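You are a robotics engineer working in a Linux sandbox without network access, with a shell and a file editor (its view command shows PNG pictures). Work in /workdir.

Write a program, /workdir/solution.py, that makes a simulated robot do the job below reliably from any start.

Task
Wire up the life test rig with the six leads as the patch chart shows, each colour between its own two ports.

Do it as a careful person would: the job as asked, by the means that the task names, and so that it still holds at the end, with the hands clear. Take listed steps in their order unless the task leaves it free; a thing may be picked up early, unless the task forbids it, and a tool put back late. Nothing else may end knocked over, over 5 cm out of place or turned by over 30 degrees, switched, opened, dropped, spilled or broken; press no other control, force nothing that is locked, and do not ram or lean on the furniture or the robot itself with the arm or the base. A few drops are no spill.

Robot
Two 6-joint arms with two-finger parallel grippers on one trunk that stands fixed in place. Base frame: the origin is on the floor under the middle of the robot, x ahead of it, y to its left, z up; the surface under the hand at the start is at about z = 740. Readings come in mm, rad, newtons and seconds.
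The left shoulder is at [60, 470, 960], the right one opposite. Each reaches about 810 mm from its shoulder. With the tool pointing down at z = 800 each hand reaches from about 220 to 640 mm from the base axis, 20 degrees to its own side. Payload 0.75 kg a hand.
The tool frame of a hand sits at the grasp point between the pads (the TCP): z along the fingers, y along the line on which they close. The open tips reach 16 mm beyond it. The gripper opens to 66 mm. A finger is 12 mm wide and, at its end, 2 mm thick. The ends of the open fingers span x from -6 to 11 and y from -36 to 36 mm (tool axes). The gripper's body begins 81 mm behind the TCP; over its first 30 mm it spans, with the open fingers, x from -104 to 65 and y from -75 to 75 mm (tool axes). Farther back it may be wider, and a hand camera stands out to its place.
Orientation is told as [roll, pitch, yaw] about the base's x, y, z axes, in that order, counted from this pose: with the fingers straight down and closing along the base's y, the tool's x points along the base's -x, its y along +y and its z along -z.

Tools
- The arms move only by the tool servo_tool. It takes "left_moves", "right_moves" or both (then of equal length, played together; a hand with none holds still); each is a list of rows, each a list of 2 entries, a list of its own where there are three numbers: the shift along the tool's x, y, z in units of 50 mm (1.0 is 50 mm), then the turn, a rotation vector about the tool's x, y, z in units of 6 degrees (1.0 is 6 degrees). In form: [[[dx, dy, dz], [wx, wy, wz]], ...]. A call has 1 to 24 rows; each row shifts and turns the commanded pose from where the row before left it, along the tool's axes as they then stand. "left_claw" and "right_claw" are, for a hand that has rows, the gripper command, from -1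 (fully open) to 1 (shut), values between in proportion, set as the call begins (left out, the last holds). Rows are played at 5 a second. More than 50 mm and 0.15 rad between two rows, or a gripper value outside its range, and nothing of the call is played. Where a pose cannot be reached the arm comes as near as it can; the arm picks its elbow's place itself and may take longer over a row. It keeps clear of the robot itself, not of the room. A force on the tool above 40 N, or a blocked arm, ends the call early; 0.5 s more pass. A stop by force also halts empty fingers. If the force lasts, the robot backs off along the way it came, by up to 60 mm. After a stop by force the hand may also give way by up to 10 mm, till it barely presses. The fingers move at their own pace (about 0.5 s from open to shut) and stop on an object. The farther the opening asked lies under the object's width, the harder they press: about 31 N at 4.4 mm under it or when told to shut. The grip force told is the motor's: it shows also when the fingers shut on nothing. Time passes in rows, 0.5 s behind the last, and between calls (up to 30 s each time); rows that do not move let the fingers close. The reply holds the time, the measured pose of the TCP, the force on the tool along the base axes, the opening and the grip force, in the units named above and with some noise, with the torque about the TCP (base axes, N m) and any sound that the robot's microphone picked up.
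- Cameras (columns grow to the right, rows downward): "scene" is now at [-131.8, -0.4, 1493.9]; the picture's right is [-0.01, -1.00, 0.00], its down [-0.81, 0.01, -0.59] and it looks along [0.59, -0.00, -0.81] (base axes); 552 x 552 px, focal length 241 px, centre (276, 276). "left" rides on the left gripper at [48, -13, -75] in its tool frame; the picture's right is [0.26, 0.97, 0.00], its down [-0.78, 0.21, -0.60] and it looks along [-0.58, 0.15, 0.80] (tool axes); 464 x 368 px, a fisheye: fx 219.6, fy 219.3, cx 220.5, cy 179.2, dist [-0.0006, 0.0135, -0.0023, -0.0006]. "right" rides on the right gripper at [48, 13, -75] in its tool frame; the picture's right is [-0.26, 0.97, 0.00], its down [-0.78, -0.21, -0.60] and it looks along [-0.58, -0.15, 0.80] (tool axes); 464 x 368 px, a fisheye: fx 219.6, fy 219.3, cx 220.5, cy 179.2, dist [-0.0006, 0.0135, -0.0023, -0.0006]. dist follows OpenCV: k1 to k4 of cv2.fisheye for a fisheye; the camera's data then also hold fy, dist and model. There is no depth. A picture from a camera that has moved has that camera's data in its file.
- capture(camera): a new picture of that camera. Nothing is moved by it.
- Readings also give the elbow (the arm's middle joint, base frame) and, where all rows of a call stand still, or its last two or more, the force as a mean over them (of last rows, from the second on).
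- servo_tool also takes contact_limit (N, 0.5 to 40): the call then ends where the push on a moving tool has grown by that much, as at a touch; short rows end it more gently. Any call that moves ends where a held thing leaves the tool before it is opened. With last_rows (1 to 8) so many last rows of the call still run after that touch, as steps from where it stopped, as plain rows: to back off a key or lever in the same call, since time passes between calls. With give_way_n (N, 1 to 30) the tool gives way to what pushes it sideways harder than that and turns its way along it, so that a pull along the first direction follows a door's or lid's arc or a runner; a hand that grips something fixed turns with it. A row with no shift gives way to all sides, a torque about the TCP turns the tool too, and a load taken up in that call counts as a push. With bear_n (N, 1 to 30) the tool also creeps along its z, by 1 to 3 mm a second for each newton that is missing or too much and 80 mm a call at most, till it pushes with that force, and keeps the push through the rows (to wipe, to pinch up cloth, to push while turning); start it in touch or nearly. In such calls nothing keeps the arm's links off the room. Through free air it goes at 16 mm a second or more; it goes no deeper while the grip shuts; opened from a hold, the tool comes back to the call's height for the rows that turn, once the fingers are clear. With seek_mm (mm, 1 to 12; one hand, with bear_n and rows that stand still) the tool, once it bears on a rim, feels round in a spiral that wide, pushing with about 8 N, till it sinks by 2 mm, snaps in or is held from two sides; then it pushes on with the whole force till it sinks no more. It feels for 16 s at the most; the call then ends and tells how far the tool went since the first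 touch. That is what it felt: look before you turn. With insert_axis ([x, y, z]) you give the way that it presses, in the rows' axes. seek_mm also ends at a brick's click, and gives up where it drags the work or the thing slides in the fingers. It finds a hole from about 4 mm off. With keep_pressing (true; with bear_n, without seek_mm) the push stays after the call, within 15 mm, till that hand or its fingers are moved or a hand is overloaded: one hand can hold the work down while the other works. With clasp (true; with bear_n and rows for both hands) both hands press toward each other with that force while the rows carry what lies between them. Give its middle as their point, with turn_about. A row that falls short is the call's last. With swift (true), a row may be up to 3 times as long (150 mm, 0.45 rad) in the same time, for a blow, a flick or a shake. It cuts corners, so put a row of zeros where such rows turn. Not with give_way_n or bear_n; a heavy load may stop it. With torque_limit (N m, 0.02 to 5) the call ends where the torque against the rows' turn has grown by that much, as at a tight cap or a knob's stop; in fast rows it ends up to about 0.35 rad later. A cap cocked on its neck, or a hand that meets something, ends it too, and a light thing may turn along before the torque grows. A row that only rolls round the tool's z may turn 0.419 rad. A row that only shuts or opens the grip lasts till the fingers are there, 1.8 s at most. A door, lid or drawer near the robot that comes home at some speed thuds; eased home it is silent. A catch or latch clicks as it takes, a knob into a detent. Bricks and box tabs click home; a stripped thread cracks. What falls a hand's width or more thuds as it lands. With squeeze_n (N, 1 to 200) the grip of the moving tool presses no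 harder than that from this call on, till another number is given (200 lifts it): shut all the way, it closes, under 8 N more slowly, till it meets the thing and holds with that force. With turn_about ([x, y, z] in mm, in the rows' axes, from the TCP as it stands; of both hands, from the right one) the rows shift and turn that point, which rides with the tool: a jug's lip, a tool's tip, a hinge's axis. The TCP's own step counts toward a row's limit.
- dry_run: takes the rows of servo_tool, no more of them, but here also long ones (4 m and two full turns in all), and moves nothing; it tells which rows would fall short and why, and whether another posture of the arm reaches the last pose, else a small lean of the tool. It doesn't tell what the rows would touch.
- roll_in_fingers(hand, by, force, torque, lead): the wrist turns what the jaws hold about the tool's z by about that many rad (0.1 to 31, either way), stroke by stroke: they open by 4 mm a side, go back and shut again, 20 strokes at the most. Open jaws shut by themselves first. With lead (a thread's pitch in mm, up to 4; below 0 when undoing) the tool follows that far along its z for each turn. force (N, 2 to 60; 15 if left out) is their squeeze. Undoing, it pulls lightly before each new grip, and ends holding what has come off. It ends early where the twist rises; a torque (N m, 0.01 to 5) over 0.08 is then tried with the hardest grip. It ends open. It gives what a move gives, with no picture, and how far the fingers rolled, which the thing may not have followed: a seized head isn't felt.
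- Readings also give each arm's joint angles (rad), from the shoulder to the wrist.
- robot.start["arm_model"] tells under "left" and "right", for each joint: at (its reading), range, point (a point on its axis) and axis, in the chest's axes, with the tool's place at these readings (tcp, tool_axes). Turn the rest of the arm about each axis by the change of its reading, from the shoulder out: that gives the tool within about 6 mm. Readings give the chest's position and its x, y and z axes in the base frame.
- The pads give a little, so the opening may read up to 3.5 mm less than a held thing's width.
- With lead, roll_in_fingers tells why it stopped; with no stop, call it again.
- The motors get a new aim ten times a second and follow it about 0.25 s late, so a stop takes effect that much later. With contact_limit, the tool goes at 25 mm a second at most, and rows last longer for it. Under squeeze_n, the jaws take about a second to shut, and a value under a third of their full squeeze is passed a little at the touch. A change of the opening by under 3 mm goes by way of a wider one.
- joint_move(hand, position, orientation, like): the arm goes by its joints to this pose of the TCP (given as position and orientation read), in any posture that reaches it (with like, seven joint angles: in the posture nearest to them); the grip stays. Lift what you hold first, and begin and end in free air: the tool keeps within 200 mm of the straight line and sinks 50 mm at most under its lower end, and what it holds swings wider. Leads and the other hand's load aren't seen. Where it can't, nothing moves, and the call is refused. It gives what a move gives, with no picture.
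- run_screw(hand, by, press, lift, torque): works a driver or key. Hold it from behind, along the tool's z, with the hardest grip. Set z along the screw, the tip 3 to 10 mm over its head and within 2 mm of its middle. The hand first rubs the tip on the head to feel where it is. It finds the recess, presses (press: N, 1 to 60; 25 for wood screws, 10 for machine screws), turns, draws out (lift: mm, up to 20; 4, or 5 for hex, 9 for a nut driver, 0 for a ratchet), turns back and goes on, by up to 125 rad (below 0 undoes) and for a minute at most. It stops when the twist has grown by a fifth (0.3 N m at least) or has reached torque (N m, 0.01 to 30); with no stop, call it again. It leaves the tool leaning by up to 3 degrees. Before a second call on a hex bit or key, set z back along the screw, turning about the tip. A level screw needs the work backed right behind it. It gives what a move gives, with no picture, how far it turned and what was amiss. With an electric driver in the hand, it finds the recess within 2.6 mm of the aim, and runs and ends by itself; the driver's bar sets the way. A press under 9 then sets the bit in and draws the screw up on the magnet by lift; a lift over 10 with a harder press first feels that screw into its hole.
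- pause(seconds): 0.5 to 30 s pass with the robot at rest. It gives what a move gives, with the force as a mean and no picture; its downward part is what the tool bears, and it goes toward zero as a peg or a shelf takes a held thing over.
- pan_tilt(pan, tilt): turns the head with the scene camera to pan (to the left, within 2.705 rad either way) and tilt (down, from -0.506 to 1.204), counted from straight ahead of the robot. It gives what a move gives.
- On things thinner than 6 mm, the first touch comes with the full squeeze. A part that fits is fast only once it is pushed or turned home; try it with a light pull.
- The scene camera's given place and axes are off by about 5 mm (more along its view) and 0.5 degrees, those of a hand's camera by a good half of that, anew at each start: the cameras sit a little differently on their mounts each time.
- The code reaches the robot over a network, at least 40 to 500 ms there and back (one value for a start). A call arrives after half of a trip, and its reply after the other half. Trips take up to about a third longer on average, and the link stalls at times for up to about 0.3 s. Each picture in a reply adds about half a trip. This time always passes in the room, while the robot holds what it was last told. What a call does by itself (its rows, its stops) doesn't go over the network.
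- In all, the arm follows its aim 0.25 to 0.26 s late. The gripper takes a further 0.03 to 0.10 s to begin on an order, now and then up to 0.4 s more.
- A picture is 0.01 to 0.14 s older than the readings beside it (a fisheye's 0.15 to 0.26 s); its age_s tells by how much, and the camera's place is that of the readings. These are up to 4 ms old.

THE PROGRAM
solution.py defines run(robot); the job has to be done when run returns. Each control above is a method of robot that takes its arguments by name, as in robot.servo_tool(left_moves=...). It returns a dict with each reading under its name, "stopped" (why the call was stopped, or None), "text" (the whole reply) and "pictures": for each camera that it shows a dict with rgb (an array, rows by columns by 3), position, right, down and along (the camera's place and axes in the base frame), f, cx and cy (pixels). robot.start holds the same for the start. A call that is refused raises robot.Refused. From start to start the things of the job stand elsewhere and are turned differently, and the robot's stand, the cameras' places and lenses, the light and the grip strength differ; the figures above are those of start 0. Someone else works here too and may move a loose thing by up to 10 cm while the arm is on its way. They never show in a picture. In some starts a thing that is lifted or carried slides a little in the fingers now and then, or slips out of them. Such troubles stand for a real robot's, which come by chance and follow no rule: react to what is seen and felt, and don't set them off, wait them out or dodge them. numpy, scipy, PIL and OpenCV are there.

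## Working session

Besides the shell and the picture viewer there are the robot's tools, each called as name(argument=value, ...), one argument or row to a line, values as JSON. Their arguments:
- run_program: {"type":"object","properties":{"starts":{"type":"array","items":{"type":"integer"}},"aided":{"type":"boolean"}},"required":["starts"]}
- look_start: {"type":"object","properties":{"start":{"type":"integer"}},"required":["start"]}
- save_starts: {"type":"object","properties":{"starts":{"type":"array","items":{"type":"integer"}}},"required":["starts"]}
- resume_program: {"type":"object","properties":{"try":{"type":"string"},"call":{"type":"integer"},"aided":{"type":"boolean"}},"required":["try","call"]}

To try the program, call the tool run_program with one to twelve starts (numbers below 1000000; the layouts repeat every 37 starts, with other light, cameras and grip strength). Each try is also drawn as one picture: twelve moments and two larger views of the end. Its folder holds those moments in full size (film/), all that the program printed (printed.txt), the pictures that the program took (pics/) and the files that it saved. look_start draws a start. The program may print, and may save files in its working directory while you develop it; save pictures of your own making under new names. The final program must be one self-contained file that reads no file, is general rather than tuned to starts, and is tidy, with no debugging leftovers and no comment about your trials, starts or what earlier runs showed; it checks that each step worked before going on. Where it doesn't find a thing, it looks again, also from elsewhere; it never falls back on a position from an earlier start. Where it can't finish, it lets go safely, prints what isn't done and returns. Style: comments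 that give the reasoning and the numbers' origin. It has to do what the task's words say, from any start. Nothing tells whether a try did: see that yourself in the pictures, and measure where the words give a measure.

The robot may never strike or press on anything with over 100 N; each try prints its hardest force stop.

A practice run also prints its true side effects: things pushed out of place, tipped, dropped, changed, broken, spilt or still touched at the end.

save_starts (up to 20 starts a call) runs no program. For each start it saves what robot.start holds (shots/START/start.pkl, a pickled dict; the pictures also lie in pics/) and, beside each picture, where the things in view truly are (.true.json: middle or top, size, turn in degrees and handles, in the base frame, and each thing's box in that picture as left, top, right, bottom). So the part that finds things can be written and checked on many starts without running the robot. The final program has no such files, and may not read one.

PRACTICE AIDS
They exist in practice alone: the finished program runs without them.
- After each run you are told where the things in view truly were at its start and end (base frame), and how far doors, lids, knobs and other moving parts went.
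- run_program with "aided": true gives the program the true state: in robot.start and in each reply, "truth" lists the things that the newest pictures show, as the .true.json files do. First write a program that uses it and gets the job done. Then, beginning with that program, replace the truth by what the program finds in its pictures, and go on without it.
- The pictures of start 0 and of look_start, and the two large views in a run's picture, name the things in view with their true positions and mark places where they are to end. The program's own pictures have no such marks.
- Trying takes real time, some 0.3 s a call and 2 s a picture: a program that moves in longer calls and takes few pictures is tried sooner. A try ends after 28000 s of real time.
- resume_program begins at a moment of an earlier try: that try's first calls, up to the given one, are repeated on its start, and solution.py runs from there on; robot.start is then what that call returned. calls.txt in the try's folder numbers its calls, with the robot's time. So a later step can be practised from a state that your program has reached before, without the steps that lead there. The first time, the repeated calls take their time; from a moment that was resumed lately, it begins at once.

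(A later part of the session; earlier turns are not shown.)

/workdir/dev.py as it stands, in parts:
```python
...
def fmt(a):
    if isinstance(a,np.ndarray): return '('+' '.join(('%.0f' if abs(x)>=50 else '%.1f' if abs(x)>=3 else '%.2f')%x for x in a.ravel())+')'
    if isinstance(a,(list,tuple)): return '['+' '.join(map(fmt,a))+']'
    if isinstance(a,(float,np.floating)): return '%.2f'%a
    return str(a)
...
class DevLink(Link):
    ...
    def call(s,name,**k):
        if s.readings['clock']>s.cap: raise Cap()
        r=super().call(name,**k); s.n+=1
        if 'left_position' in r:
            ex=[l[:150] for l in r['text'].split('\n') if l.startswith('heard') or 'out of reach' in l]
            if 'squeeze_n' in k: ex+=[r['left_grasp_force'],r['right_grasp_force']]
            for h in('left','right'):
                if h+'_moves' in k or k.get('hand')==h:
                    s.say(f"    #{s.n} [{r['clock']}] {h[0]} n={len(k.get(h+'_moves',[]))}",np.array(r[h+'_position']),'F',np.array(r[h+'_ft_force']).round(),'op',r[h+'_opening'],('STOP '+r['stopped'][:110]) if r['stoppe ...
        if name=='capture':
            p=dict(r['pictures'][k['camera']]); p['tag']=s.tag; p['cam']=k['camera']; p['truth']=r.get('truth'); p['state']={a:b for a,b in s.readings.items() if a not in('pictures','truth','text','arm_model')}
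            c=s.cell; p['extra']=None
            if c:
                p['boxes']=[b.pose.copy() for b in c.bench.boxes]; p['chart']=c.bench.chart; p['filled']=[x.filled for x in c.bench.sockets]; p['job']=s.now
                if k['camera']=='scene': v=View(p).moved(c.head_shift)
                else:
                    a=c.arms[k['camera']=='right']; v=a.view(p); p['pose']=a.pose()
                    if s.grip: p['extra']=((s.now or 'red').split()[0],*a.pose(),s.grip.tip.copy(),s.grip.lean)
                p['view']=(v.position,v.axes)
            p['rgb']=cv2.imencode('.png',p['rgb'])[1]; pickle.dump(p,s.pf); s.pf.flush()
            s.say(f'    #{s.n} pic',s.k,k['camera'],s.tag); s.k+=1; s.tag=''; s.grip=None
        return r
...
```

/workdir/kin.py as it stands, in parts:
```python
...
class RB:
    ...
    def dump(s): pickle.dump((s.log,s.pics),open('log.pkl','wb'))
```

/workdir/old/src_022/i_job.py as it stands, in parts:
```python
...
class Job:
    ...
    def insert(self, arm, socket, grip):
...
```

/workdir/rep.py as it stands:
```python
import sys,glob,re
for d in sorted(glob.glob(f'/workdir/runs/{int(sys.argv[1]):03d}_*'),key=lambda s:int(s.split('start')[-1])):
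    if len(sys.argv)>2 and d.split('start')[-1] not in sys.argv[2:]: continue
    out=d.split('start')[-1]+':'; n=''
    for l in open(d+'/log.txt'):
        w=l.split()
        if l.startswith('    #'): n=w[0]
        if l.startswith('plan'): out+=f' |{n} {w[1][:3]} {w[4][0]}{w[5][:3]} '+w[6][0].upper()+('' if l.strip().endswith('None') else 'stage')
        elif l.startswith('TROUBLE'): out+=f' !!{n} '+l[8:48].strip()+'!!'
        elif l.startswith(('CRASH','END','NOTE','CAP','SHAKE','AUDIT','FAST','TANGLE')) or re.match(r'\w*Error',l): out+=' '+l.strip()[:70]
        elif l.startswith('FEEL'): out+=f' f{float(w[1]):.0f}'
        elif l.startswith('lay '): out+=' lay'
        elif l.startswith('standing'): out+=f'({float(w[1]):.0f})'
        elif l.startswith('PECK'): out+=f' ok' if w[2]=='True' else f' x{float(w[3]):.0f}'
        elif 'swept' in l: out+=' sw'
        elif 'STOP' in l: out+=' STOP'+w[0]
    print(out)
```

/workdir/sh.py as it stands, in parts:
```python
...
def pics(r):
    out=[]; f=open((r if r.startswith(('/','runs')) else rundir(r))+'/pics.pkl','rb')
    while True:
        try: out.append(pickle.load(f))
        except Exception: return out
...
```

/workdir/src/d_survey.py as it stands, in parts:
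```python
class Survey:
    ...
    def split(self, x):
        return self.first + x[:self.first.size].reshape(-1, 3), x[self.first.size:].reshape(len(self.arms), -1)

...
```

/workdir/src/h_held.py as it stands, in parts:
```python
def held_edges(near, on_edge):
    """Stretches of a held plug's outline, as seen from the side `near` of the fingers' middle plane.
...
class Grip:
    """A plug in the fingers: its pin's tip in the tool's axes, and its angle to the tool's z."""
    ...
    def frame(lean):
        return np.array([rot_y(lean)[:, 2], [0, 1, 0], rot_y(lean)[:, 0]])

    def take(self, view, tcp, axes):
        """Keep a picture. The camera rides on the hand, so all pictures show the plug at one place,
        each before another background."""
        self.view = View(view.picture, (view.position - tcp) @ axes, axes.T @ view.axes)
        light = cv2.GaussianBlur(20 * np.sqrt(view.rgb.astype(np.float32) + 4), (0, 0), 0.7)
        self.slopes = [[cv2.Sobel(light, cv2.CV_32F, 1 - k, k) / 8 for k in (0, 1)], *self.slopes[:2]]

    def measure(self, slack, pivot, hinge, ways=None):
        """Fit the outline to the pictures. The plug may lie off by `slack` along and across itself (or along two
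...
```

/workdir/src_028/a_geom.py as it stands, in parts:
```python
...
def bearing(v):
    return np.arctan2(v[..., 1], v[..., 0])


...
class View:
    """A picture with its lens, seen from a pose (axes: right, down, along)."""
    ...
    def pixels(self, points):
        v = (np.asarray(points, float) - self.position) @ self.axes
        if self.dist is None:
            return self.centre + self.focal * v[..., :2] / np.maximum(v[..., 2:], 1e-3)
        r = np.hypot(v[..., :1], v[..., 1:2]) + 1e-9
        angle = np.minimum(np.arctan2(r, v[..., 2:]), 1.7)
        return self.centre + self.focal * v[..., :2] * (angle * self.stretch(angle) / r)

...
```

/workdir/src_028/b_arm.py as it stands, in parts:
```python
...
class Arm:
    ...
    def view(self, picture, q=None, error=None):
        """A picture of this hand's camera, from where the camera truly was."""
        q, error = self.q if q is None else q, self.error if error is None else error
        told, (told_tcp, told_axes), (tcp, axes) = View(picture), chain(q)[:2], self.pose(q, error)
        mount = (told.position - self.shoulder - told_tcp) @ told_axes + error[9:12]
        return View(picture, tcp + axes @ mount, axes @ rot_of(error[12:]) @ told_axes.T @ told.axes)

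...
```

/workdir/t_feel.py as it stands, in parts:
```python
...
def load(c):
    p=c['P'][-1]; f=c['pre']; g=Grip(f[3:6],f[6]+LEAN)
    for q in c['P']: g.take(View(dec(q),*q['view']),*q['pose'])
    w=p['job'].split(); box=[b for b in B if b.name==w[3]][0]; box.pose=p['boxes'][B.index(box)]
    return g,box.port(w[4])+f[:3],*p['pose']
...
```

```bash
cd /workdir && cat > t_full2.py <<'E'
import pickle,numpy as np
np.set_printoptions(precision=2,suppress=True,linewidth=200)
o=pickle.load(open('/workdir/full0.pkl','rb'))+pickle.load(open('/workdir/full1.pkl','rb'))
s=np.arange(-20,32,2.); t=np.arange(-14,14.1,1)
for x in o:
    e=x['e']; v=x['seen']; body=np.abs(s)<=12
    prof=(e*v)[body].sum(0)/(v[body].sum(0)+1e-3)
    x['prof']=prof
    rows=(e*v)[body][:,np.abs(t)<=8]
    x['full']=np.median((rows>0.5*np.percentile(rows,85)).sum(1))
    x['mean']=(e*v)[body][:,np.abs(t)<=5].sum()/(v[body][:,np.abs(t)<=5].sum()+1e-3)
    x['q']=np.percentile(e[body][:,np.abs(t)<=5][v[body][:,np.abs(t)<=5]>.9],25) if (v[body][:,np.abs(t)<=5]>.9).any() else 0
for col in 'red green blue yellow black white'.split():
  for half in (85,22):
    T=[x for x in o if x['col']==col and x['half']==half and x['nT']==2 and x['d']<12]
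    F=[x for x in o if x['col']==col and x['half']==half and x['nT']==2 and x['d']>22]
    if not T: continue
    print(col,half,'true',len(T),'score',np.percentile([x['score'] for x in T],[0,5,25,50]),'q',np.percentile([x['q'] for x in T],[0,5,25,50]),'| false',len(F),*([np.percentile([x['score'] for x in F],[50,90,100]),np.percentile([x['q'] for x in F],[50,75,90,100])] if F else []))
print('false high')
for x in sorted([x for x in o if x['nT']==2 and x['d']>22 and x['score']>0.56],key=lambda x:-x['score']): print(x['r'],x['k'],x['col'],x['half'],'%.2f q %.2f mean %.2f full %d d %.0f'%(x['score'],x['q'],x['mean'],x['full'],x['d']))
print('true low')
for x in sorted([x for x in o if x['nT']==2 and x['d']<12 and (x['score']<0.66 or x['q']<.25)],key=lambda x:-x['score']): print(x['r'],x['k'],x['col'],x['half'],'%.2f q %.2f mean %.2f full %d d %.0f'%(x['score'],x['q'],x['mean'],x['full'],x['d']))
E
python t_full2.py
```

```text
red 85 true 45 score [0.77 0.84 0.92 0.95] q [0.71 0.88 0.93 0.97] | false 62 [0.55 0.66 0.71] [0.03 0.05 0.08 0.38]
red 22 true 36 score [0.76 0.88 0.92 0.95] q [0.31 0.84 0.93 1.  ] | false 12 [0.49 0.58 0.7 ] [0.01 0.02 0.04 0.3 ]
green 85 true 66 score [0.53 0.8  0.91 0.94] q [0.45 0.56 0.64 0.7 ] | false 36 [0.5  0.57 0.6 ] [0.01 0.03 0.07 0.21]
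green 22 true 54 score [0.72 0.84 0.9  0.93] q [0.46 0.57 0.66 0.79] | false 1 [0.52 0.52 0.52] [0.08 0.08 0.08 0.08]
blue 85 true 116 score [0.65 0.74 0.89 0.92] q [0.28 0.45 0.53 0.57] | false 47 [0.51 0.6  0.68] [0.01 0.05 0.14 0.31]
blue 22 true 93 score [0.66 0.73 0.85 0.9 ] q [0.29 0.42 0.53 0.64] | false 0
yellow 85 true 115 score [0.46 0.73 0.89 0.93] q [0.   0.63 0.83 0.93] | false 150 [0.55 0.65 0.76] [0.03 0.07 0.19 0.7 ]
yellow 22 true 85 score [0.62 0.75 0.89 0.94] q [0.68 0.79 0.95 1.  ] | false 6 [0.57 0.65 0.67] [0.01 0.04 0.07 0.08]
black 85 true 110 score [0.67 0.81 0.89 0.91] q [0.29 0.49 0.59 0.76] | false 35 [0.54 0.64 0.7 ] [0.38 0.8  0.86 0.98]
black 22 true 92 score [0.61 0.73 0.88 0.91] q [0.   0.53 0.75 0.92] | false 0
white 85 true 15 score [0.92 0.93 0.94 0.97] q [0.73 0.76 0.88 1.  ] | false 5 [0.48 0.54 0.58] [0.   0.   0.12 0.2 ]
white 22 true 11 score [0.86 0.87 0.92 0.95] q [0.63 0.71 0.89 0.96] | false 0
false high
28_44 99 yellow 85 0.76 q 0.70 mean 0.84 full 11 d 90
28_44 82 yellow 85 0.73 q 0.20 mean 0.55 full 7 d 88
28_44 77 yellow 85 0.73 q 0.24 mean 0.55 full 7 d 97
28_44 84 yellow 85 0.72 q 0.14 mean 0.54 full 7 d 96
28_39 44 yellow 85 0.72 q 0.08 mean 0.44 full 7 d 70
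28_44 79 yellow 85 0.71 q 0.27 mean 0.57 full 7 d 80
28_47 111 red 85 0.71 q 0.07 mean 0.58 full 7 d 87
28_40 12 black 85 0.70 q 0.79 mean 0.89 full 15 d 78
28_47 112 red 22 0.70 q 0.30 mean 0.72 full 8 d 94
28_43 95 red 85 0.69 q 0.11 mean 0.45 full 5 d 70
28_42 74 yellow 85 0.69 q 0.49 mean 0.73 full 8 d 93
28_44 82 yellow 85 0.68 q 0.04 mean 0.42 full 6 d 51
28_40 124 blue 85 0.68 q 0.31 mean 0.49 full 8 d 49
28_39 99 red 85 0.68 q 0.12 mean 0.45 full 5 d 78
28_42 84 yellow 85 0.67 q 0.14 mean 0.39 full 7 d 45
31_44 68 yellow 85 0.67 q 0.10 mean 0.39 full 6 d 88
28_47 114 red 85 0.67 q 0.05 mean 0.56 full 7 d 89
28_46 48 yellow 85 0.67 q 0.08 mean 0.45 full 5 d 67
28_44 94 yellow 85 0.67 q 0.14 mean 0.47 full 7 d 83
28_38 92 red 85 0.67 q 0.05 mean 0.44 full 5 d 111
28_43 13 black 85 0.67 q 0.83 mean 0.90 full 17 d 95
28_44 77 yellow 85 0.67 q 0.11 mean 0.47 full 5 d 73
28_44 80 yellow 22 0.67 q 0.00 mean 0.49 full 6 d 76
31_39 115 red 85 0.66 q 0.00 mean 0.39 full 5 d 122
31_39 123 red 85 0.66 q 0.00 mean 0.39 full 5 d 125
28_46 101 red 85 0.66 q 0.04 mean 0.39 full 6 d 88
31_39 112 red 85 0.66 q 0.04 mean 0.41 full 5 d 131
28_47 87 blue 85 0.66 q 0.02 mean 0.38 full 6 d 53
28_39 63 yellow 85 0.66 q 0.05 mean 0.50 full 8 d 52
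31_39 115 red 85 0.66 q 0.03 mean 0.42 full 5 d 152
28_44 84 yellow 85 0.65 q 0.12 mean 0.45 full 6 d 84
28_44 87 yellow 85 0.65 q 0.06 mean 0.47 full 6 d 46
31_39 123 red 85 0.65 q 0.03 mean 0.42 full 5 d 153
28_40 87 yellow 85 0.65 q 0.05 mean 0.48 full 6 d 44
28_43 11 black 85 0.65 q 0.98 mean 0.97 full 16 d 90
28_43 57 yellow 85 0.65 q 0.05 mean 0.43 full 6 d 44
28_42 23 black 85 0.65 q 0.82 mean 0.87 full 16 d 89
28_44 122 red 85 0.65 q 0.01 mean 0.40 full 5 d 110
28_44 97 yellow 85 0.65 q 0.13 mean 0.44 full 7 d 81
28_45 42 yellow 85 0.65 q 0.07 mean 0.42 full 6 d 103
31_41 83 yellow 85 0.64 q 0.03 mean 0.34 full 5 d 83
28_40 87 yellow 85 0.64 q 0.09 mean 0.46 full 6 d 50
28_41 85 yellow 85 0.64 q 0.21 mean 0.45 full 5 d 97
28_40 79 yellow 22 0.64 q 0.05 mean 0.51 full 5 d 26
28_40 14 black 85 0.64 q 0.80 mean 0.87 full 14 d 93
31_39 112 red 85 0.64 q 0.07 mean 0.44 full 5 d 159
28_40 78 yellow 85 0.64 q 0.05 mean 0.44 full 6 d 45
28_43 59 yellow 85 0.64 q 0.06 mean 0.42 full 5 d 43
28_46 45 yellow 85 0.64 q 0.07 mean 0.43 full 5 d 61
28_44 87 yellow 85 0.63 q 0.13 mean 0.51 full 6 d 97
28_37 19 black 85 0.63 q 0.50 mean 0.72 full 10 d 66
28_40 146 red 85 0.63 q 0.38 mean 0.67 full 10 d 117
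28_40 12 black 85 0.63 q 0.93 mean 0.96 full 17 d 81
28_42 16 black 85 0.63 q 0.88 mean 0.89 full 16 d 85
28_44 122 red 85 0.63 q 0.01 mean 0.41 full 5 d 115
28_44 79 yellow 85 0.63 q 0.10 mean 0.43 full 6 d 56
31_44 63 yellow 85 0.63 q 0.00 mean 0.42 full 6 d 45
28_45 51 yellow 85 0.63 q 0.01 mean 0.37 full 5 d 70
28_40 78 yellow 85 0.63 q 0.07 mean 0.39 full 5 d 67
28_43 66 yellow 85 0.62 q 0.34 mean 0.49 full 6 d 92
28_47 55 yellow 85 0.62 q 0.03 mean 0.44 full 6 d 74
28_42 14 black 85 0.62 q 0.81 mean 0.85 full 16 d 57
28_45 42 yellow 85 0.62 q 0.05 mean 0.45 full 6 d 51
31_39 115 red 85 0.62 q 0.06 mean 0.44 full 6 d 210
28_37 52 yellow 85 0.62 q 0.04 mean 0.46 full 6 d 65
28_48 71 yellow 85 0.62 q 0.08 mean 0.50 full 7 d 67
31_39 112 red 85 0.62 q 0.05 mean 0.44 full 6 d 210
28_48 71 yellow 85 0.62 q 0.51 mean 0.67 full 10 d 42
31_39 137 red 85 0.62 q 0.03 mean 0.39 full 6 d 62
28_37 52 yellow 85 0.62 q 0.06 mean 0.35 full 6 d 90
28_41 70 yellow 85 0.62 q 0.11 mean 0.46 full 7 d 52
28_40 21 black 85 0.62 q 0.80 mean 0.87 full 15 d 94
31_45 67 yellow 85 0.62 q 0.04 mean 0.38 full 5 d 60
31_41 88 yellow 85 0.62 q 0.02 mean 0.40 full 5 d 67
28_42 51 yellow 85 0.62 q 0.03 mean 0.39 full 7 d 128
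28_43 69 yellow 85 0.62 q 0.24 mean 0.48 full 6 d 94
31_39 123 red 85 0.61 q 0.06 mean 0.43 full 5 d 210
28_40 146 red 85 0.61 q 0.08 mean 0.48 full 6 d 87
28_44 99 yellow 85 0.61 q 0.05 mean 0.42 full 6 d 54
28_40 124 blue 85 0.61 q 0.15 mean 0.34 full 6 d 86
28_38 95 red 85 0.61 q 0.03 mean 0.43 full 6 d 74
28_38 92 red 85 0.61 q 0.00 mean 0.43 full 5 d 196
28_44 84 yellow 85 0.61 q 0.00 mean 0.40 full 6 d 51
28_44 24 black 85 0.61 q 0.18 mean 0.50 full 7 d 68
28_47 89 blue 85 0.60 q 0.01 mean 0.34 full 5 d 62
28_47 89 blue 85 0.60 q 0.29 mean 0.57 full 9 d 44
28_46 81 blue 85 0.60 q 0.13 mean 0.41 full 7 d 88
28_46 120 green 85 0.60 q 0.04 mean 0.33 full 5 d 66
28_41 68 yellow 85 0.60 q 0.01 mean 0.38 full 6 d 96
28_39 120 green 85 0.60 q 0.03 mean 0.38 full 6 d 61
28_47 62 yellow 85 0.60 q 0.07 mean 0.41 full 6 d 56
28_39 91 red 85 0.60 q 0.07 mean 0.43 full 5 d 98
28_39 44 yellow 85 0.60 q 0.05 mean 0.42 full 6 d 34
28_39 46 yellow 85 0.60 q 0.00 mean 0.42 full 6 d 42
28_42 12 black 85 0.60 q 0.69 mean 0.83 full 12 d 63
28_44 97 yellow 85 0.60 q 0.06 mean 0.41 full 6 d 91
31_44 58 yellow 85 0.60 q 0.08 mean 0.41 full 6 d 97
31_44 73 yellow 85 0.60 q 0.05 mean 0.43 full 6 d 47
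28_44 97 yellow 85 0.60 q 0.04 mean 0.41 full 6 d 56
31_44 83 yellow 85 0.60 q 0.19 mean 0.53 full 6 d 46
28_42 74 yellow 85 0.60 q 0.02 mean 0.38 full 6 d 41
28_38 64 yellow 85 0.60 q 0.17 mean 0.47 full 6 d 72
28_42 74 yellow 85 0.59 q 0.05 mean 0.43 full 7 d 26
28_46 50 yellow 85 0.59 q 0.02 mean 0.39 full 6 d 49
28_42 84 yellow 85 0.59 q 0.06 mean 0.42 full 6 d 81
28_44 94 yellow 85 0.59 q 0.06 mean 0.41 full 6 d 56
31_39 112 red 85 0.59 q 0.04 mean 0.42 full 6 d 204
28_40 140 blue 85 0.59 q 0.01 mean 0.34 full 5 d 38
28_44 92 yellow 85 0.59 q 0.61 mean 0.74 full 11 d 42
28_46 81 blue 85 0.59 q 0.01 mean 0.35 full 5 d 40
31_39 123 red 85 0.59 q 0.03 mean 0.41 full 5 d 206
28_40 96 blue 85 0.59 q 0.07 mean 0.31 full 5 d 75
28_41 93 blue 85 0.59 q 0.01 mean 0.31 full 5 d 76
28_37 19 black 85 0.58 q 0.92 mean 0.94 full 17 d 74
28_40 110 blue 85 0.58 q 0.05 mean 0.31 full 5 d 84
28_42 102 blue 85 0.58 q 0.01 mean 0.30 full 6 d 95
28_39 48 yellow 85 0.58 q 0.01 mean 0.41 full 6 d 43
28_38 93 red 22 0.58 q 0.02 mean 0.43 full 5 d 194
31_45 138 green 85 0.58 q 0.01 mean 0.32 full 5 d 73
28_47 89 blue 85 0.58 q 0.00 mean 0.32 full 5 d 69
28_40 29 white 85 0.58 q 0.20 mean 0.59 full 6 d 98
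28_37 19 black 85 0.58 q 0.66 mean 0.79 full 17 d 104
28_39 46 yellow 85 0.58 q 0.01 mean 0.39 full 6 d 90
28_43 59 yellow 85 0.57 q 0.03 mean 0.39 full 5 d 58
28_48 87 yellow 85 0.57 q 0.08 mean 0.33 full 6 d 42
28_39 48 yellow 85 0.57 q 0.00 mean 0.38 full 6 d 41
31_39 106 red 85 0.57 q 0.00 mean 0.40 full 5 d 88
31_39 115 red 85 0.57 q 0.03 mean 0.40 full 5 d 206
28_44 122 red 85 0.57 q 0.02 mean 0.40 full 5 d 183
28_42 12 black 85 0.57 q 0.81 mean 0.89 full 17 d 68
28_44 122 red 85 0.57 q 0.03 mean 0.43 full 5 d 211
28_44 92 yellow 85 0.57 q 0.38 mean 0.60 full 11 d 72
28_42 53 yellow 85 0.57 q 0.04 mean 0.42 full 6 d 80
31_39 61 yellow 85 0.57 q 0.01 mean 0.30 full 5 d 94
28_38 92 red 85 0.57 q 0.02 mean 0.42 full 5 d 193
28_45 100 green 85 0.57 q 0.11 mean 0.42 full 6 d 48
28_45 86 green 85 0.57 q 0.00 mean 0.31 full 5 d 98
28_44 88 yellow 22 0.57 q 0.00 mean 0.44 full 5 d 45
28_39 46 yellow 85 0.57 q 0.01 mean 0.38 full 6 d 38
28_40 79 yellow 22 0.57 q 0.02 mean 0.43 full 5 d 57
28_47 87 blue 85 0.56 q 0.07 mean 0.48 full 8 d 40
31_44 83 yellow 85 0.56 q 0.03 mean 0.40 full 6 d 62
28_40 146 red 85 0.56 q 0.13 mean 0.50 full 6 d 79
31_39 168 green 85 0.56 q 0.01 mean 0.29 full 5 d 69
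31_45 123 green 85 0.56 q 0.00 mean 0.30 full 5 d 101
true low
28_48 13 black 22 0.69 q 0.11 mean 0.51 full 8 d 7
31_44 110 blue 22 0.66 q 0.60 mean 0.63 full 15 d 6
31_44 109 blue 85 0.65 q 0.53 mean 0.58 full 17 d 6
28_48 72 yellow 22 0.62 q 1.00 mean 1.00 full 16 d 6
28_46 55 yellow 85 0.62 q 0.17 mean 0.54 full 6 d 7
28_48 74 yellow 22 0.62 q 1.00 mean 0.99 full 14 d 5
28_42 17 black 22 0.61 q 0.00 mean 0.43 full 6 d 11
28_46 118 green 85 0.53 q 0.45 mean 0.53 full 6 d 2
28_48 93 yellow 85 0.53 q 0.01 mean 0.28 full 6 d 11
28_48 90 yellow 85 0.46 q 0.00 mean 0.25 full 6 d 6
```

```bash
cd /workdir && python rep.py 31; grep -n "green lead in sample" runs/031_start39/log.txt | head; python - <<'E'
import re
L=open('/workdir/runs/031_start39/log.txt').read().split('\n')
i=[k for k,l in enumerate(L) if l.startswith('plan green lead in sample')][-1]
print('\n'.join(l[:170] for l in L[i:i+150] if not ('miss' in l and 0)))
E
```

```text
39: |#37 bla bNEG Rstage |#60 bla bNEG Lstage |#85 bla bNEG L f-1 ok(1) |#122 bla cCOM Lstage |#142 bla cCOM L f-1 ok(0) |#176 whi c1 R f0 ok(-0) |#214 whi sC Rstage |#233 whi sC R f-1 ok(1) |#269 yel c2 Lstage |#296 yel c2 Rstage |#320 yel c2 R f-1 x0 ok(-0) |#360 yel sA R f0 ok(-0) |#396 blu c3 Lstage |#423 blu c3 Rstage |#447 blu c3 R f0 ok(-0) |#487 blu sB R f2 ok(-0) |#523 red bPOS L STOP#529 STOP#537 STOP#545 STOP#553 !!#555 the fingers do not get down beside the p!! |#560 red bPOS L !!#563 the plug is gone!! |#568 red bPOS L !!#591 the fingers do not get down beside the p!! |#597 red bPOS L !!#608 the fingers closed to 1.7 mm, not on a p!! |#614 red bPOS L f-3 ok(0) |#651 red sFEE Lstage |#670 red sFEE L f-1 ok(2) |#709 gre bEAR Rstage |#732 gre bEAR Lstage |#756 gre bEAR L f0 ok(-0) |#793 gre sEAR L !!#796 the plug lies otherwise than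 it seemed!! |#801 gre sEAR Lstage |#820 gre sEAR L f1 x1 x1 x1 f1 x-3 sw sw sw f0 x2 x-3 sw sw sw f-2 x-3 !!#923 the plug does not go in!! lay |#935 gre sEAR L f0 x0 x-2 sw sw sw f2 x1 x-3 sw sw sw CAP END 11 t 1600.50 cpu 145.31
41: |#37 bla bNEG Rstage |#64 bla bNEG Lstage |#90 bla bNEG L f-0 ok(0) |#126 bla cCOM L !!#129 the plug lies otherwise than it seemed!! |#134 bla cCOM Lstage |#153 bla cCOM L f-1 ok(-0) |#195 whi c1 Lstage !!#205 the fingers closed to 18.5 mm, not on a!! |#210 whi c1 Lstage |#247 whi c1 R STOP#253 STOP#261 STOP#277 !!#279 the fingers do not get down beside the p!! |#284 whi c1 R f2 ok(-2) |#335 whi sC Rstage |#353 whi sC R f-0 ok(1) |#394 yel c2 Lstage |#420 yel c2 Rstage |#445 yel c2 R f-2 ok(0) |#485 yel sA R f-1 ok(-1) |#521 blu c3 Lstage |#548 blu c3 Rstage |#572 blu c3 R f0 x1 ok(2) |#627 blu sB Rstage |#645 blu sB R f1 ok(-1) |#682 red bPOS L f-0 ok(0) |#721 red sFEE Lstage |#740 red sFEE L f-1 ok(0) |#777 gre bEAR Rstage |#804 gre bEAR Lstage |#829 gre bEAR L f0 ok(-0) |#868 gre sEAR L f0 ok(0) END 12 t 1424.80 cpu 132.66
44: |#37 bla bNEG Rstage |#63 bla bNEG L f-2 ok(0) |#104 bla cCOM Lstage |#123 bla cCOM L f1 ok(-0) |#159 whi c1 R f-3 ok(-0) |#197 whi sC R f-2 ok(-1) |#236 yel c2 Lstage |#260 yel c2 Lstage |#286 yel c2 Lstage |#315 yel c2 Lstage |#341 yel c2 Lstage |#370 yel c2 Lstage |#396 yel c2 Lstage |#425 yel c2 Lstage |#451 yel c2 Lstage |#476 yel c2 Lstage |#506 yel c2 Lstage |#531 yel c2 Lstage |#560 blu c3 Lstage |#584 blu c3 Lstage |#608 blu c3 Lstage |#634 blu c3 Lstage |#659 blu c3 Lstage |#689 blu c3 Lstage |#714 blu c3 Rstage |#740 blu c3 R f-1 ok(0) |#783 blu sB Rstage |#802 blu sB R f-2 ok(-0) |#842 red bPOS L f1 ok(0) |#883 red sFEE L f1 ok(0) CAP END 8 t 1603.90 cpu 129.74
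45: |#37 bla bNEG Rstage |#60 bla bNEG Lstage |#85 bla bNEG L f0 ok(-0) |#122 bla cCOM Lstage |#141 bla cCOM L f2 ok(1) |#179 whi c1 Rstage |#202 whi c1 R f-0 ok(-0) |#239 whi sC Rstage |#258 whi sC R f-0 ok(-0) |#296 yel c2 Lstage |#323 yel c2 R f-2 ok(-1) |#361 yel sA R f-0 ok(0) |#396 blu c3 Lstage |#426 blu c3 Rstage |#450 blu c3 R f-1 ok(-1) |#490 blu sB R f1 ok(0) |#527 red bPOS L f0 ok(-0) |#566 red sFEE L f1 ok(-0) |#601 gre bEAR Rstage |#627 gre bEAR Rstage |#653 gre bEAR Rstage |#677 gre bEAR Lstage |#703 gre bEAR L f0 ok(0) |#745 gre sEAR L f3 x0 x-0 x0 f-1 x-0 x-0 x-0 f-0 x0 x0 !!#806 the plug does not go in!! lay |#818 gre sEAR L f1 ok(-1) END 12 t 1396.30 cpu 125.58
1270:plan green lead in sample EARTH left (384 356) -1.17 0.65 None
1285:plan green lead in sample EARTH left (387 357) 2.16 0.17 [(368 426) 2.09 left]
1311:plan green lead in sample EARTH left (368 424) 2.13 0.65 None
1543:plan green lead in sample EARTH left (326 375) 2.84 0.65 None
plan green lead in sample EARTH left (326 375) 2.84 0.65 None
    #936 [1488.8] l n=6 (332 371 805) F (-11.0 5.0 2.00) op 26.60  
    #937 [1489.6] l n=1 (332 371 804) F (-11.0 4.0 3.0) op 26.60  
    #938 pic 180 left hover
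hover [[(1.04 -0.63) -0.01 0.91]]
gaps (inf inf) False
    #939 [1491.2] l n=2 (333 372 781) F (-7.0 5.0 4.0) op 26.60  
    #940 [1492.2] l n=2 (329 372 768) F (-10.0 3.0 5.0) op 26.60  
    #941 [1493.5] l n=3 (330 371 756) F (-8.0 3.0 7.0) op 26.60  
    #942 [1494.3] l n=1 (330 371 756) F (1.00 -1.00 -5.0) op 26.60  
touch (-2.38 0.35 -2.24)
    #943 [1495.4] l n=1 (331 371 756) F (1.00 -1.00 1.00) op 12.10  
    #944 [1496.5] l n=2 (334 373 806) F (11.0 -4.0 -8.0) op 12.10  
    #945 [1497.3] l n=1 (333 373 807) F (11.0 -4.0 -8.0) op 12.10  
    #946 pic 181 left grip
grip (28.9 0.00 30.1) (27.8 -1.88 29.8) -0.02 4.85 12.10
insert (-1.11 0.40 2.25 1.75 0.71 -2.56)
    #947 [1504.3] l n=24 (368 140 1071) F (0.00 -0.00 4.0) op 12.10  
    #948 [1507.2] l n=11 (354 150 848) F (-0.00 -4.0 4.0) op 12.10  
    #949 [1508.1] l n=1 (354 150 848) F (-1.00 -2.00 5.0) op 12.10  
    #950 pic 182 left green
sight goal (1.51 -0.86 -0.81) tip (27.7 -1.87 29.0) 0.01 4.88 off (1.35 -15.6 22.6)
  miss (-4.4 3.4) 22.62
    #951 [1510.8] l n=6 (357 147 842) F (2.00 -6.0 -2.00) op 12.10  
  miss (0.59 -1.31) 16.18
    #952 [1512.6] l n=5 (355 152 827) F (-2.00 1.00 4.0) op 12.10  
  entry (0.68 -11.9 1.09)
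    #953 [1513.4] l n=1 (355 152 827) F (-1.00 1.00 3.0) op 12.00  
    #954 pic 183 left green
sight goal (0.55 -1.24 -0.05) tip (27.7 -2.21 29.0) 0.01 5.40 off (1.52 -11.5 0.22)
FEEL 0.47
sight goal (0.55 -1.24 -0.05) tip (27.6 -2.17 29.4) 0.01 5.35 off (1.94 -11.4 0.09)
  miss (2.01 -10.0) -0.00
    #955 [1516.4] l n=7 (358 157 844) F (2.00 -7.0 -0.00) op 12.00  
  miss (0.61 -0.75) 17.39
    #956 [1518.3] l n=6 (356 159 842) F (2.00 -5.0 -1.00) op 12.00  
  miss (-0.51 -0.07) 15.06
    #957 [1520.0] l n=5 (355 164 829) F (0.00 -0.00 5.0) op 12.00  
  entry (0.04 0.33 2.66)
    #958 [1521.0] l n=2 (355 167 828) F (2.00 -4.0 5.0) op 12.00  
  push 6.00 (0.29 2.82 1.44) 
    #959 [1522.1] l n=2 (354 168 826) F (3.0 -3.0 8.0) op 12.00  
  push 9.00 (-0.51 4.1 -0.18) 
    #960 [1523.1] l n=2 (354 168 826) F (2.00 -1.00 11.0) op 12.00  
  push 12.00 (-0.53 4.3 -0.25) 
PECK 0 False 0.25 seen (0.06 0.33 2.66) (0.00 0.00 0.00) 0
  miss (0.48 5.9) -0.25
    #961 [1525.2] l n=7 (355 160 844) F (2.00 -5.0 -0.00) op 12.00  
  miss (-0.62 1.20) 17.17
    #962 [1527.0] l n=6 (356 156 844) F (2.00 -7.0 -2.00) op 12.00  
  miss (1.23 -1.99) 18.14
    #963 [1528.9] l n=6 (355 158 843) F (2.00 -5.0 -1.00) op 12.00  
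  miss (0.26 -1.11) 16.62
    #964 [1530.6] l n=5 (353 164 830) F (0.00 1.00 4.0) op 12.00  
  entry (-0.67 -1.28 3.2)
    #965 [1531.6] l n=2 (353 165 829) F (2.00 -4.0 4.0) op 12.00  
  push 6.00 (-1.10 0.12 2.04) 
PECK 0 False -2.04 seen (-0.71 -1.26 3.2) (1.00 0.25 0.00) 0
    #966 [1532.7] l n=2 (354 166 829) F (3.0 -2.00 -6.0) op 12.00  
    #967 [1534.1] l n=4 (355 165 849) F (5.0 -9.0 -8.0) op 12.00  
  pull (1.56 0.18 22.6)
  miss (4.2 10.4) 22.62
    #968 [1536.0] l n=6 (348 156 842) F (2.00 -7.0 -1.00) op 12.00  
  miss (-0.42 -1.16) 16.04
    #969 [1537.6] l n=5 (347 161 831) F (-1.00 1.00 4.0) op 12.00  
  entry (-6.7 -4.0 4.6)
    #970 [1539.5] l n=6 (363 177 830) F (-2.00 -0.00 4.0) op 12.00  
  swept (7.0 14.5 3.3)
    #971 [1540.5] l n=1 (365 174 843) F (3.0 -7.0 -9.0) op 12.00  
  miss (6.8 9.6) 16.55
    #972 [1542.3] l n=6 (356 165 842) F (3.0 -6.0 -2.00) op 12.00  
  miss (-0.92 -0.96) 15.73
    #973 [1544.0] l n=5 (355 170 830) F (-1.00 3.0 4.0) op 12.00  
  entry (-0.35 6.6 3.6)
    #974 [1546.0] l n=6 (340 156 830) F (-1.00 3.0 5.0) op 12.00  
  swept (-13.3 -9.9 2.77)
    #975 [1546.8] l n=1 (341 151 842) F (1.00 -7.0 -9.0) op 12.00  
  miss (-5.8 -8.7) 15.45
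    #976 [1548.7] l n=6 (348 158 842) F (1.00 -6.0 -1.00) op 12.00  
  miss (-0.47 -0.29) 15.64
    #977 [1550.3] l n=5 (347 162 832) F (1.00 -2.00 4.0) op 12.00  
  entry (-7.1 -2.63 5.3)
    #978 [1552.2] l n=6 (360 150 828) F (-5.0 9.0 5.0) op 12.00  
  swept (7.8 -12.6 0.91)
    #979 [1553.3] l n=2 (363 146 843) F (-0.00 -2.00 -8.0) op 12.00  
    #980 [1554.2] l n=1 (363 146 843) F (1.00 -3.0 -6.0) op 12.00  
    #981 pic 184 left green
sight goal (1.78 -1.11 -0.87) tip (27.5 -2.17 29.5) 0.01 5.04 off (11.7 -18.1 18.0)
  miss (7.7 -0.30) 18.04
    #982 [1556.8] l n=6 (355 147 839) F (3.0 -8.0 -3.0) op 12.00  
  miss (-0.22 -0.99) 13.88
    #983 [1558.5] l n=5 (353 152 828) F (1.00 -1.00 4.0) op 12.00  
  entry (0.24 -12.5 2.04)
    #984 [1559.3] l n=1 (353 152 828) F (1.00 -2.00 3.0) op 12.00  
    #985 pic 185 left green
sight goal (0.49 -1.01 0.11) tip (27.3 -1.55 30.1) -0.02 5.50 off (2.08 -11.5 0.68)
FEEL 1.56
sight goal (0.49 -1.01 0.11) tip (26.9 -1.40 31.6) -0.02 5.32 off (3.5 -11.3 0.14)
  miss (4.7 -9.6) -0.00
    #986 [1562.3] l n=7 (352 158 846) F (1.00 -5.0 -1.00) op 12.00  
  miss (-0.69 0.62) 18.34
    #987 [1564.2] l n=6 (353 156 844) F (3.0 -7.0 -0.00) op 12.00  
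  miss (0.29 -1.09) 17.15
    #988 [1566.1] l n=6 (353 158 844) F (2.00 -8.0 -2.00) op 12.00  
  miss (-0.02 0.34) 16.31
    #989 [1567.8] l n=5 (351 163 832) F (-1.00 -1.00 4.0) op 12.00  
  entry (-0.67 -1.03 4.7)
    #990 [1568.9] l n=2 (351 165 827) F (2.00 -7.0 -3.0) op 12.00  
  push 6.00 (-2.15 1.10 -0.85) 
    #991 [1570.0] l n=2 (351 165 827) F (-3.0 0.00 9.0) op 12.00  
  push 9.00 (-2.04 1.18 -0.83) 
    #992 [1571.0] l n=2 (351 166 827) F (-1.00 0.00 12.0) op 12.00  
  push 12.00 (-1.97 1.35 -1.22) 
PECK 0 False 1.22 seen (-0.71 -1.00 4.7) (1.00 0.25 0.00) 0
  miss (-3.3 2.30) -1.22
    #993 [1573.1] l n=7 (356 158 845) F (1.00 -6.0 -2.00) op 12.00  
  miss (0.05 -0.67) 17.77
    #994 [1574.8] l n=5 (355 162 832) F (1.00 -1.00 4.0) op 12.00  
  entry (2.30 -2.24 4.7)
    #995 [1575.8] l n=2 (354 163 831) F (-0.00 -1.00 3.0) op 12.00  
  push 6.00 (1.01 -1.23 3.0) 
PECK 0 False -3.02 seen (2.18 -2.36 4.7) (-1.50 0.00 0.00) 0
    #996 [1576.9] l n=2 (354 163 831) F (3.0 -5.0 -6.0) op 12.00  
    #997 [1578.7] l n=4 (355 162 851) F (3.0 -10.0 -8.0) op 12.00  
  pull (2.97 -2.17 23.2)
  miss (5.2 8.2) 23.24
    #998 [1580.6] l n=6 (347 156 846) F (3.0 -6.0 -0.00) op 12.00  
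  miss (-0.07 -0.65) 18.34
    #999 [1582.3] l n=5 (346 160 834) F (-1.00 -3.0 5.0) op 12.00  
  entry (-6.2 -4.6 6.6)
    #1000 [1584.1] l n=6 (362 176 833) F (0.00 2.00 4.0) op 12.00  
  swept (6.8 13.8 5.1)
    #1001 [1585.1] l n=1 (363 174 844) F (3.0 -8.0 -7.0) op 12.00  
  miss (5.7 9.7) 15.89
    #1002 [1586.9] l n=6 (356 165 844) F (2.00 -8.0 -4.0) op 12.00  
  miss (-0.53 -0.13) 16.04
    #1003 [1588.6] l n=5 (355 168 835) F (1.00 -2.00 3.0) op 12.00  
  entry (1.08 4.8 7.1)
    #1004 [1590.5] l n=6 (338 156 832) F (-0.00 3.0 4.0) op 12.00  
  swept (-13.7 -10.8 3.8)
    #1005 [1591.3] l n=1 (338 152 844) F (2.00 -2.00 -8.0) op 12.00  
  miss (-7.5 -7.7) 15.84
    #1006 [1593.1] l n=6 (346 156 845) F (1.00 -4.0 -1.00) op 12.00  
  miss (-0.73 -1.91) 17.21
    #1007 [1595.0] l n=6 (347 158 844) F (2.00 -7.0 -1.00) op 12.00  
  miss (-0.12 -0.37) 16.74
    #1008 [1596.7] l n=5 (347 162 834) F (0.00 -0.00 4.0) op 12.00  
  entry (-6.2 -2.43 6.0)
    #1009 [1598.6] l n=6 (360 151 830) F (-6.0 7.0 5.0) op 12.00  
  swept (9.5 -10.9 2.15)
```

```bash
cd /workdir && cat > t_lean.py <<'E'
from pk import *
num=lambda l:[float(x) for x in re.findall(r'-?\d+\.?\d*',l)]
def episodes(run):
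  for d in sorted(glob.glob(f'runs/{run:03d}_*')):
    r=f'{run}_'+d.split('start')[1]; P=pics(r); c=None
    for l in open(d+'/log.txt'):
        m=re.match(r'    #(\d+) pic (\d+) \w+ ?(\w*)',l)
        if m:
            k=int(m[2])
            if m[3]=='grip':
                if c and len(c['P'])>1: yield c
                c=dict(r=r,P=[],ks=[],fits={},feel={},open=True,seat=None)
            if c and c['open'] and P[k]['extra']: c['P'].append(P[k]); c['ks'].append(k)
        if c and c['open']:
            if l.startswith('sight goal'): c['fits'][k]=num(l)
            if l.startswith('FEEL'): c['feel'][k]=num(l)[0]
            if l.startswith('  push'): c.setdefault('pushes',[]).append(num(l))
            if l.startswith('PECK'):
                c['open']=False
                if 'True' in l and 'pushes' in c: c['seat']=min(c['pushes'],key=lambda p:abs(p[-1]+6))[1:3]
    if c and len(c['P'])>1: yield c
def truth(p):
    col,tcp,axes,tip,lean=p['extra']
    T=[t for t in p['truth'] or [] if t['name']==col+' plug' and norm(np.array(t['centre'])-tcp)<40]
    return T[0] if T else None
if __name__=='__main__':
    E=[c for run in (28,29,31) for c in episodes(run)]
    pickle.dump(E,open('episodes.pkl','wb')); print(len(E))
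    for c in E[-45:]:
        p=c['P'][-1]; t=truth(p); tcp,axes=p['pose']; f=c['fits'].get(c['ks'][-1])
        if t and f: 
            d=axes@Grip.frame(f[6]+LEAN)[0]
            print(c['r'],c['ks'],t['name'],t['centre'],t['yaw'],t['tilt'],t['foot_top_z'],'est tilt %.0f az %.0f'%(np.degrees(np.arccos(-d[2])),np.degrees(bearing(-d))),fmt(tcp+axes@f[3:6]-27*d),fmt(np.array(f[:3])))
E
time python t_lean.py
```

```text
Traceback (most recent call last):
  File "/workdir/t_lean.py", line 27, in <module>
    E=[c for run in (28,29,31) for c in episodes(run)]
                                        ~~~~~~~~^^^^^
  File "/workdir/t_lean.py", line 5, in episodes
    r=f'{run}_'+d.split('start')[1]; P=pics(r); c=None
                                       ~~~~^^^
  File "/workdir/sh.py", line 7, in pics
    out=[]; f=open((r if r.startswith(('/','runs')) else rundir(r))+'/pics.pkl','rb')
              ~~~~^^^^^^^^^^^^^^^^^^^^^^^^^^^^^^^^^^^^^^^^^^^^^^^^^^^^^^^^^^^^^^^^^^^
FileNotFoundError: [Errno 2] No such file or directory: '/workdir/runs/029_start37/pics.pkl'

real	0m2.063s
user	0m1.197s
sys	0m0.566s
```

```bash
cd /workdir && sed -i 's/(28,29,31)/(28,31)/' t_lean.py && time python t_lean.py
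```

```text
188
31_39 [33, 34, 35] black plug [493.0, 22.0, 826.0] 87.0 8 [799.0, 854.0] est tilt 7 az -3 (500 22.3 827) (-0.28 0.82 0.09)
31_39 [68, 71, 72] yellow plug [495.0, -40.0, 827.0] -174.0 6 [799.0, 854.0] est tilt 3 az 2 (501 -40.3 828) (0.95 -0.17 0.86)
31_39 [76, 77, 78] yellow plug [350.0, 89.0, 812.0] 102.0 5 [784.0, 839.0] est tilt 3 az 18 (358 88 812) (2.31 -0.90 -0.29)
31_39 [93, 96, 97] blue plug [495.0, -81.0, 827.0] 91.0 0 [800.0, 854.0] est tilt 1 az -132 (502 -82 828) (1.11 0.14 1.03)
31_39 [101, 102, 103] blue plug [348.0, 45.0, 812.0] 177.0 1 [785.0, 839.0] est tilt 2 az -19 (357 43.7 812) (2.72 -0.74 -0.38)
31_39 [128, 131, 132] red plug [494.0, 143.0, 827.0] -93.0 1 [800.0, 854.0] est tilt 1 az -73 (501 143 827) (-0.11 -0.37 0.19)
31_39 [139, 140, 141] red plug [351.0, 108.0, 812.0] 79.0 1 [785.0, 839.0] est tilt 2 az 176 (357 107 812) (0.57 -0.74 0.20)
31_39 [156, 159, 160] green plug [496.0, 186.0, 827.0] -178.0 2 [800.0, 854.0] est tilt 1 az -0 (503 187 827) (0.52 -0.61 -0.34)
31_39 [170, 171, 172] green plug [359.0, 151.0, 813.0] 83.0 3 [785.0, 840.0] est tilt 1 az -4 (367 150 812) (0.53 -1.13 -0.07)
31_39 [181, 182, 183] green plug [358.0, 150.0, 812.0] -11.0 3 [785.0, 839.0] est tilt 2 az -20 (365 149 812) (0.55 -1.24 -0.05)
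31_41 [22, 25, 26] black plug [516.0, 54.0, 827.0] -79.0 2 [800.0, 854.0] est tilt 2 az -167 (520 49.0 827) (-1.16 -0.48 0.42)
31_41 [36, 37, 38, 39] black plug [491.0, -31.0, 827.0] -101.0 1 [800.0, 854.0] est tilt 1 az -163 (495 -35.1 827) (-0.59 0.28 0.63)
31_41 [90, 93, 94] yellow plug [491.0, -91.0, 827.0] -86.0 0 [800.0, 854.0] est tilt 1 az 105 (494 -94 827) (-0.71 1.53 0.09)
31_41 [98, 99, 100] yellow plug [356.0, 52.0, 812.0] -2.0 3 [784.0, 839.0] est tilt 4 az 4 (359 50 813) (-0.32 0.90 1.51)
31_41 [115, 118, 119] blue plug [497.0, -130.0, 827.0] 3.0 7 [799.0, 854.0] est tilt 7 az 11 (500 -134 827) (-0.86 1.45 -0.38)
31_41 [128, 129, 130] blue plug [351.0, 13.0, 812.0] 88.0 1 [785.0, 839.0] est tilt 1 az 15 (355 11.1 813) (-0.27 1.32 1.18)
31_41 [135, 138, 139] red plug [507.0, 99.0, 827.0] -84.0 2 [799.0, 854.0] est tilt 1 az -26 (510 95 827) (-1.48 -0.69 0.35)
31_41 [146, 147, 148] red plug [355.0, 74.0, 812.0] 174.0 6 [784.0, 839.0] est tilt 5 az -13 (359 70 812) (-0.82 -1.43 0.32)
31_41 [163, 166, 167] green plug [496.0, 145.0, 827.0] -88.0 0 [800.0, 854.0] est tilt 1 az -99 (500 141 828) (-1.49 -1.04 0.37)
31_41 [171, 172, 173] green plug [359.0, 116.0, 812.0] 84.0 1 [784.0, 839.0] est tilt 1 az -57 (363 112 812) (-0.89 -1.64 0.08)
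31_44 [17, 20, 21] black plug [472.0, 30.0, 827.0] -174.0 1 [800.0, 854.0] est tilt 2 az -13 (476 29.6 828) (-0.10 0.22 0.89)
31_44 [28, 29, 30] black plug [441.0, -66.0, 827.0] 77.0 2 [799.0, 854.0] est tilt 1 az -16 (446 -66 828) (0.76 0.44 0.77)
31_44 [35, 38, 39] white plug [441.0, -84.0, 827.0] -88.0 3 [799.0, 854.0] est tilt 1 az 81 (443 -84 827) (-0.47 0.94 0.09)
31_44 [43, 44, 45] white plug [315.0, -102.0, 812.0] -4.0 0 [785.0, 839.0] est tilt 2 az -15 (317 -102 812) (-0.47 1.79 0.27)
31_44 [146, 149, 150] blue plug [440.0, -166.0, 827.0] 88.0 2 [799.0, 854.0] est tilt 3 az -6 (444 -166 827) (-0.33 1.26 0.16)
31_44 [159, 160, 161] blue plug [322.0, -61.0, 812.0] 59.0 1 [785.0, 839.0] est tilt 2 az -42 (325 -60 812) (0.23 1.33 0.20)
31_44 [166, 169, 170] red plug [469.0, 75.0, 827.0] -92.0 3 [799.0, 854.0] est tilt 2 az -19 (474 75 828) (0.01 0.03 0.77)
31_45 [22, 25, 26] black plug [508.0, 121.0, 827.0] -93.0 4 [799.0, 854.0] est tilt 2 az 7 (513 122 828) (0.09 0.50 1.07)
31_45 [33, 34, 35] black plug [489.0, 4.0, 827.0] 176.0 5 [799.0, 854.0] est tilt 3 az -1 (495 5.0 828) (1.26 1.41 0.83)
31_45 [69, 72, 73] yellow plug [488.0, -57.0, 827.0] -88.0 4 [799.0, 854.0] est tilt 1 az -81 (490 -58 828) (0.75 -0.50 0.94)
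31_45 [77, 78, 79] yellow plug [355.0, 88.0, 812.0] 13.0 2 [784.0, 839.0] est tilt 2 az 27 (359 87 811) (1.03 -1.90 -1.15)
31_45 [95, 98, 99] blue plug [487.0, -97.0, 827.0] 97.0 5 [799.0, 854.0] est tilt 0 az -154 (491 -98 829) (0.51 -0.49 1.54)
31_45 [103, 104, 105] blue plug [355.0, 47.0, 812.0] 179.0 2 [784.0, 839.0] est tilt 3 az 2 (359 45.8 811) (1.19 -1.53 -1.16)
31_45 [110, 113, 114] red plug [504.0, 171.0, 827.0] -160.0 4 [799.0, 854.0] est tilt 1 az -51 (509 172 828) (-0.62 -0.68 1.28)
31_45 [118, 119, 120] red plug [361.0, 107.0, 812.0] 74.0 2 [784.0, 839.0] est tilt 0 az 88 (366 109 813) (1.73 0.53 0.53)
31_45 [154, 155, 156] green plug [369.0, 147.0, 811.0] 83.0 12 [783.0, 839.0] est tilt 0 az 115 (375 149 812) (1.58 0.41 0.20)
31_45 [162, 163, 164] green plug [366.0, 149.0, 812.0] 78.0 1 [785.0, 839.0] est tilt 0 az -4 (372 151 812) (1.35 0.47 0.32)
real	0m2.434s
user	0m1.808s
sys	0m0.724s
```

```bash
cd /workdir && cat > t_lean2.py <<'E'
from t_lean import *
import dev
E=pickle.load(open('episodes.pkl','rb'))
old=dev.held_edges
def variant(tipw,beyond):
    def f(near,on_edge):
        p,w=old(near,on_edge); w=w.copy(); w[0]=1.2*tipw; w[[8,17]]=0.8*tipw
        if beyond:
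            p=np.r_[p,[np.linspace((1.5,1.7*s,0),(4,1.7*s,0),5) for s in(-1,1)]]; w=np.r_[w,-beyond,-beyond]
        return p,w
    return f
def replay(c,drop):
    p=c['P'][0]; g=Grip(p['extra'][3],p['extra'][4]); g.on_edge=p['state'][p['cam']+'_opening']>=14
    for i,p in enumerate(c['P'][:4]):
        if drop and i==1: g.slopes=[]
        g.take(View(dec(p),*p['view']),*p['pose'])
        g.measure(*[((5,3.5),.45,14),((5,1.5),.3,20),((3,1),.15,20),((3,1),.15,20)][i])
    return g,p
if __name__=='__main__':
  print([ (i,tuple(p[0].round(1))) for i,p in enumerate(old(1,False)[0])][:0])
  V={'base':(1,0,0),'drop':(1,0,1),'tip':(2,0,0),'beyond':(1,.6,0),'both':(1.6,.6,0),'all':(1.6,.6,1)}
  names=list(V)[int(sys.argv[1])::2]; R={}
  for n in names:
    dev.held_edges=variant(*V[n][:2]); R[n]=[]
    for c in E:
        g,p=replay(c,V[n][2]); t=truth(p); d=p['pose'][1]@g.frame(g.lean)[0]
        R[n].append([*g.view.pixels(g.tip),g.lean-LEAN,np.degrees(np.arccos(-d[2])),t['tilt'] if t else np.nan])
  pickle.dump(R,open(f'lean{sys.argv[1]}.pkl','wb'))
E
python - <<'E'
import sys; sys.path.insert(0,'/workdir')
from dev import *
p,w=held_edges(1,False)
for i,(a,b) in enumerate(zip(p,w)): print(i,a[0],a[-1],b)
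E
```

```text
0 [ 0.  -0.7  0. ] [0.  0.7 0. ] 1.2
1 [-14.5  -2.    6. ] [-14.5  -5.    6. ] 1.5
2 [-43.7  -4.    6. ] [-43.7  -5.3   6. ] 0.5
3 [-16.   -6.1   5. ] [-22.   -6.1   5. ] 0.5
4 [-24.   -6.1   5. ] [-32.   -6.1   5. ] 0.5
5 [-35.   -6.1   5. ] [-42.   -6.1   5. ] 0.5
6 [-2.  -1.7  0. ] [-5.5 -1.7  0. ] 1.0
7 [-5.5 -1.7  0. ] [-9.  -1.7  0. ] 1.0
8 [-1.6 -1.6  0. ] [-0.2 -0.7  0. ] 0.8
9 [-46.   -3.3   0. ] [-53.   -2.6   0. ] 0.3
10 [-14.5   2.    6. ] [-14.5   5.    6. ] 1.5
11 [-43.7   4.    6. ] [-43.7   5.3   6. ] 0.5
12 [-16.    6.1  -5. ] [-22.    6.1  -5. ] 0.5
13 [-24.    6.1  -5. ] [-32.    6.1  -5. ] 0.5
14 [-35.    6.1  -5. ] [-42.    6.1  -5. ] 0.5
15 [-2.   1.7  0. ] [-5.5  1.7  0. ] 1.0
16 [-5.5  1.7  0. ] [-9.   1.7  0. ] 1.0
17 [-1.6  1.6  0. ] [-0.2  0.7  0. ] 0.8
18 [-46.    3.3   0. ] [-53.    2.6   0. ] 0.3
```

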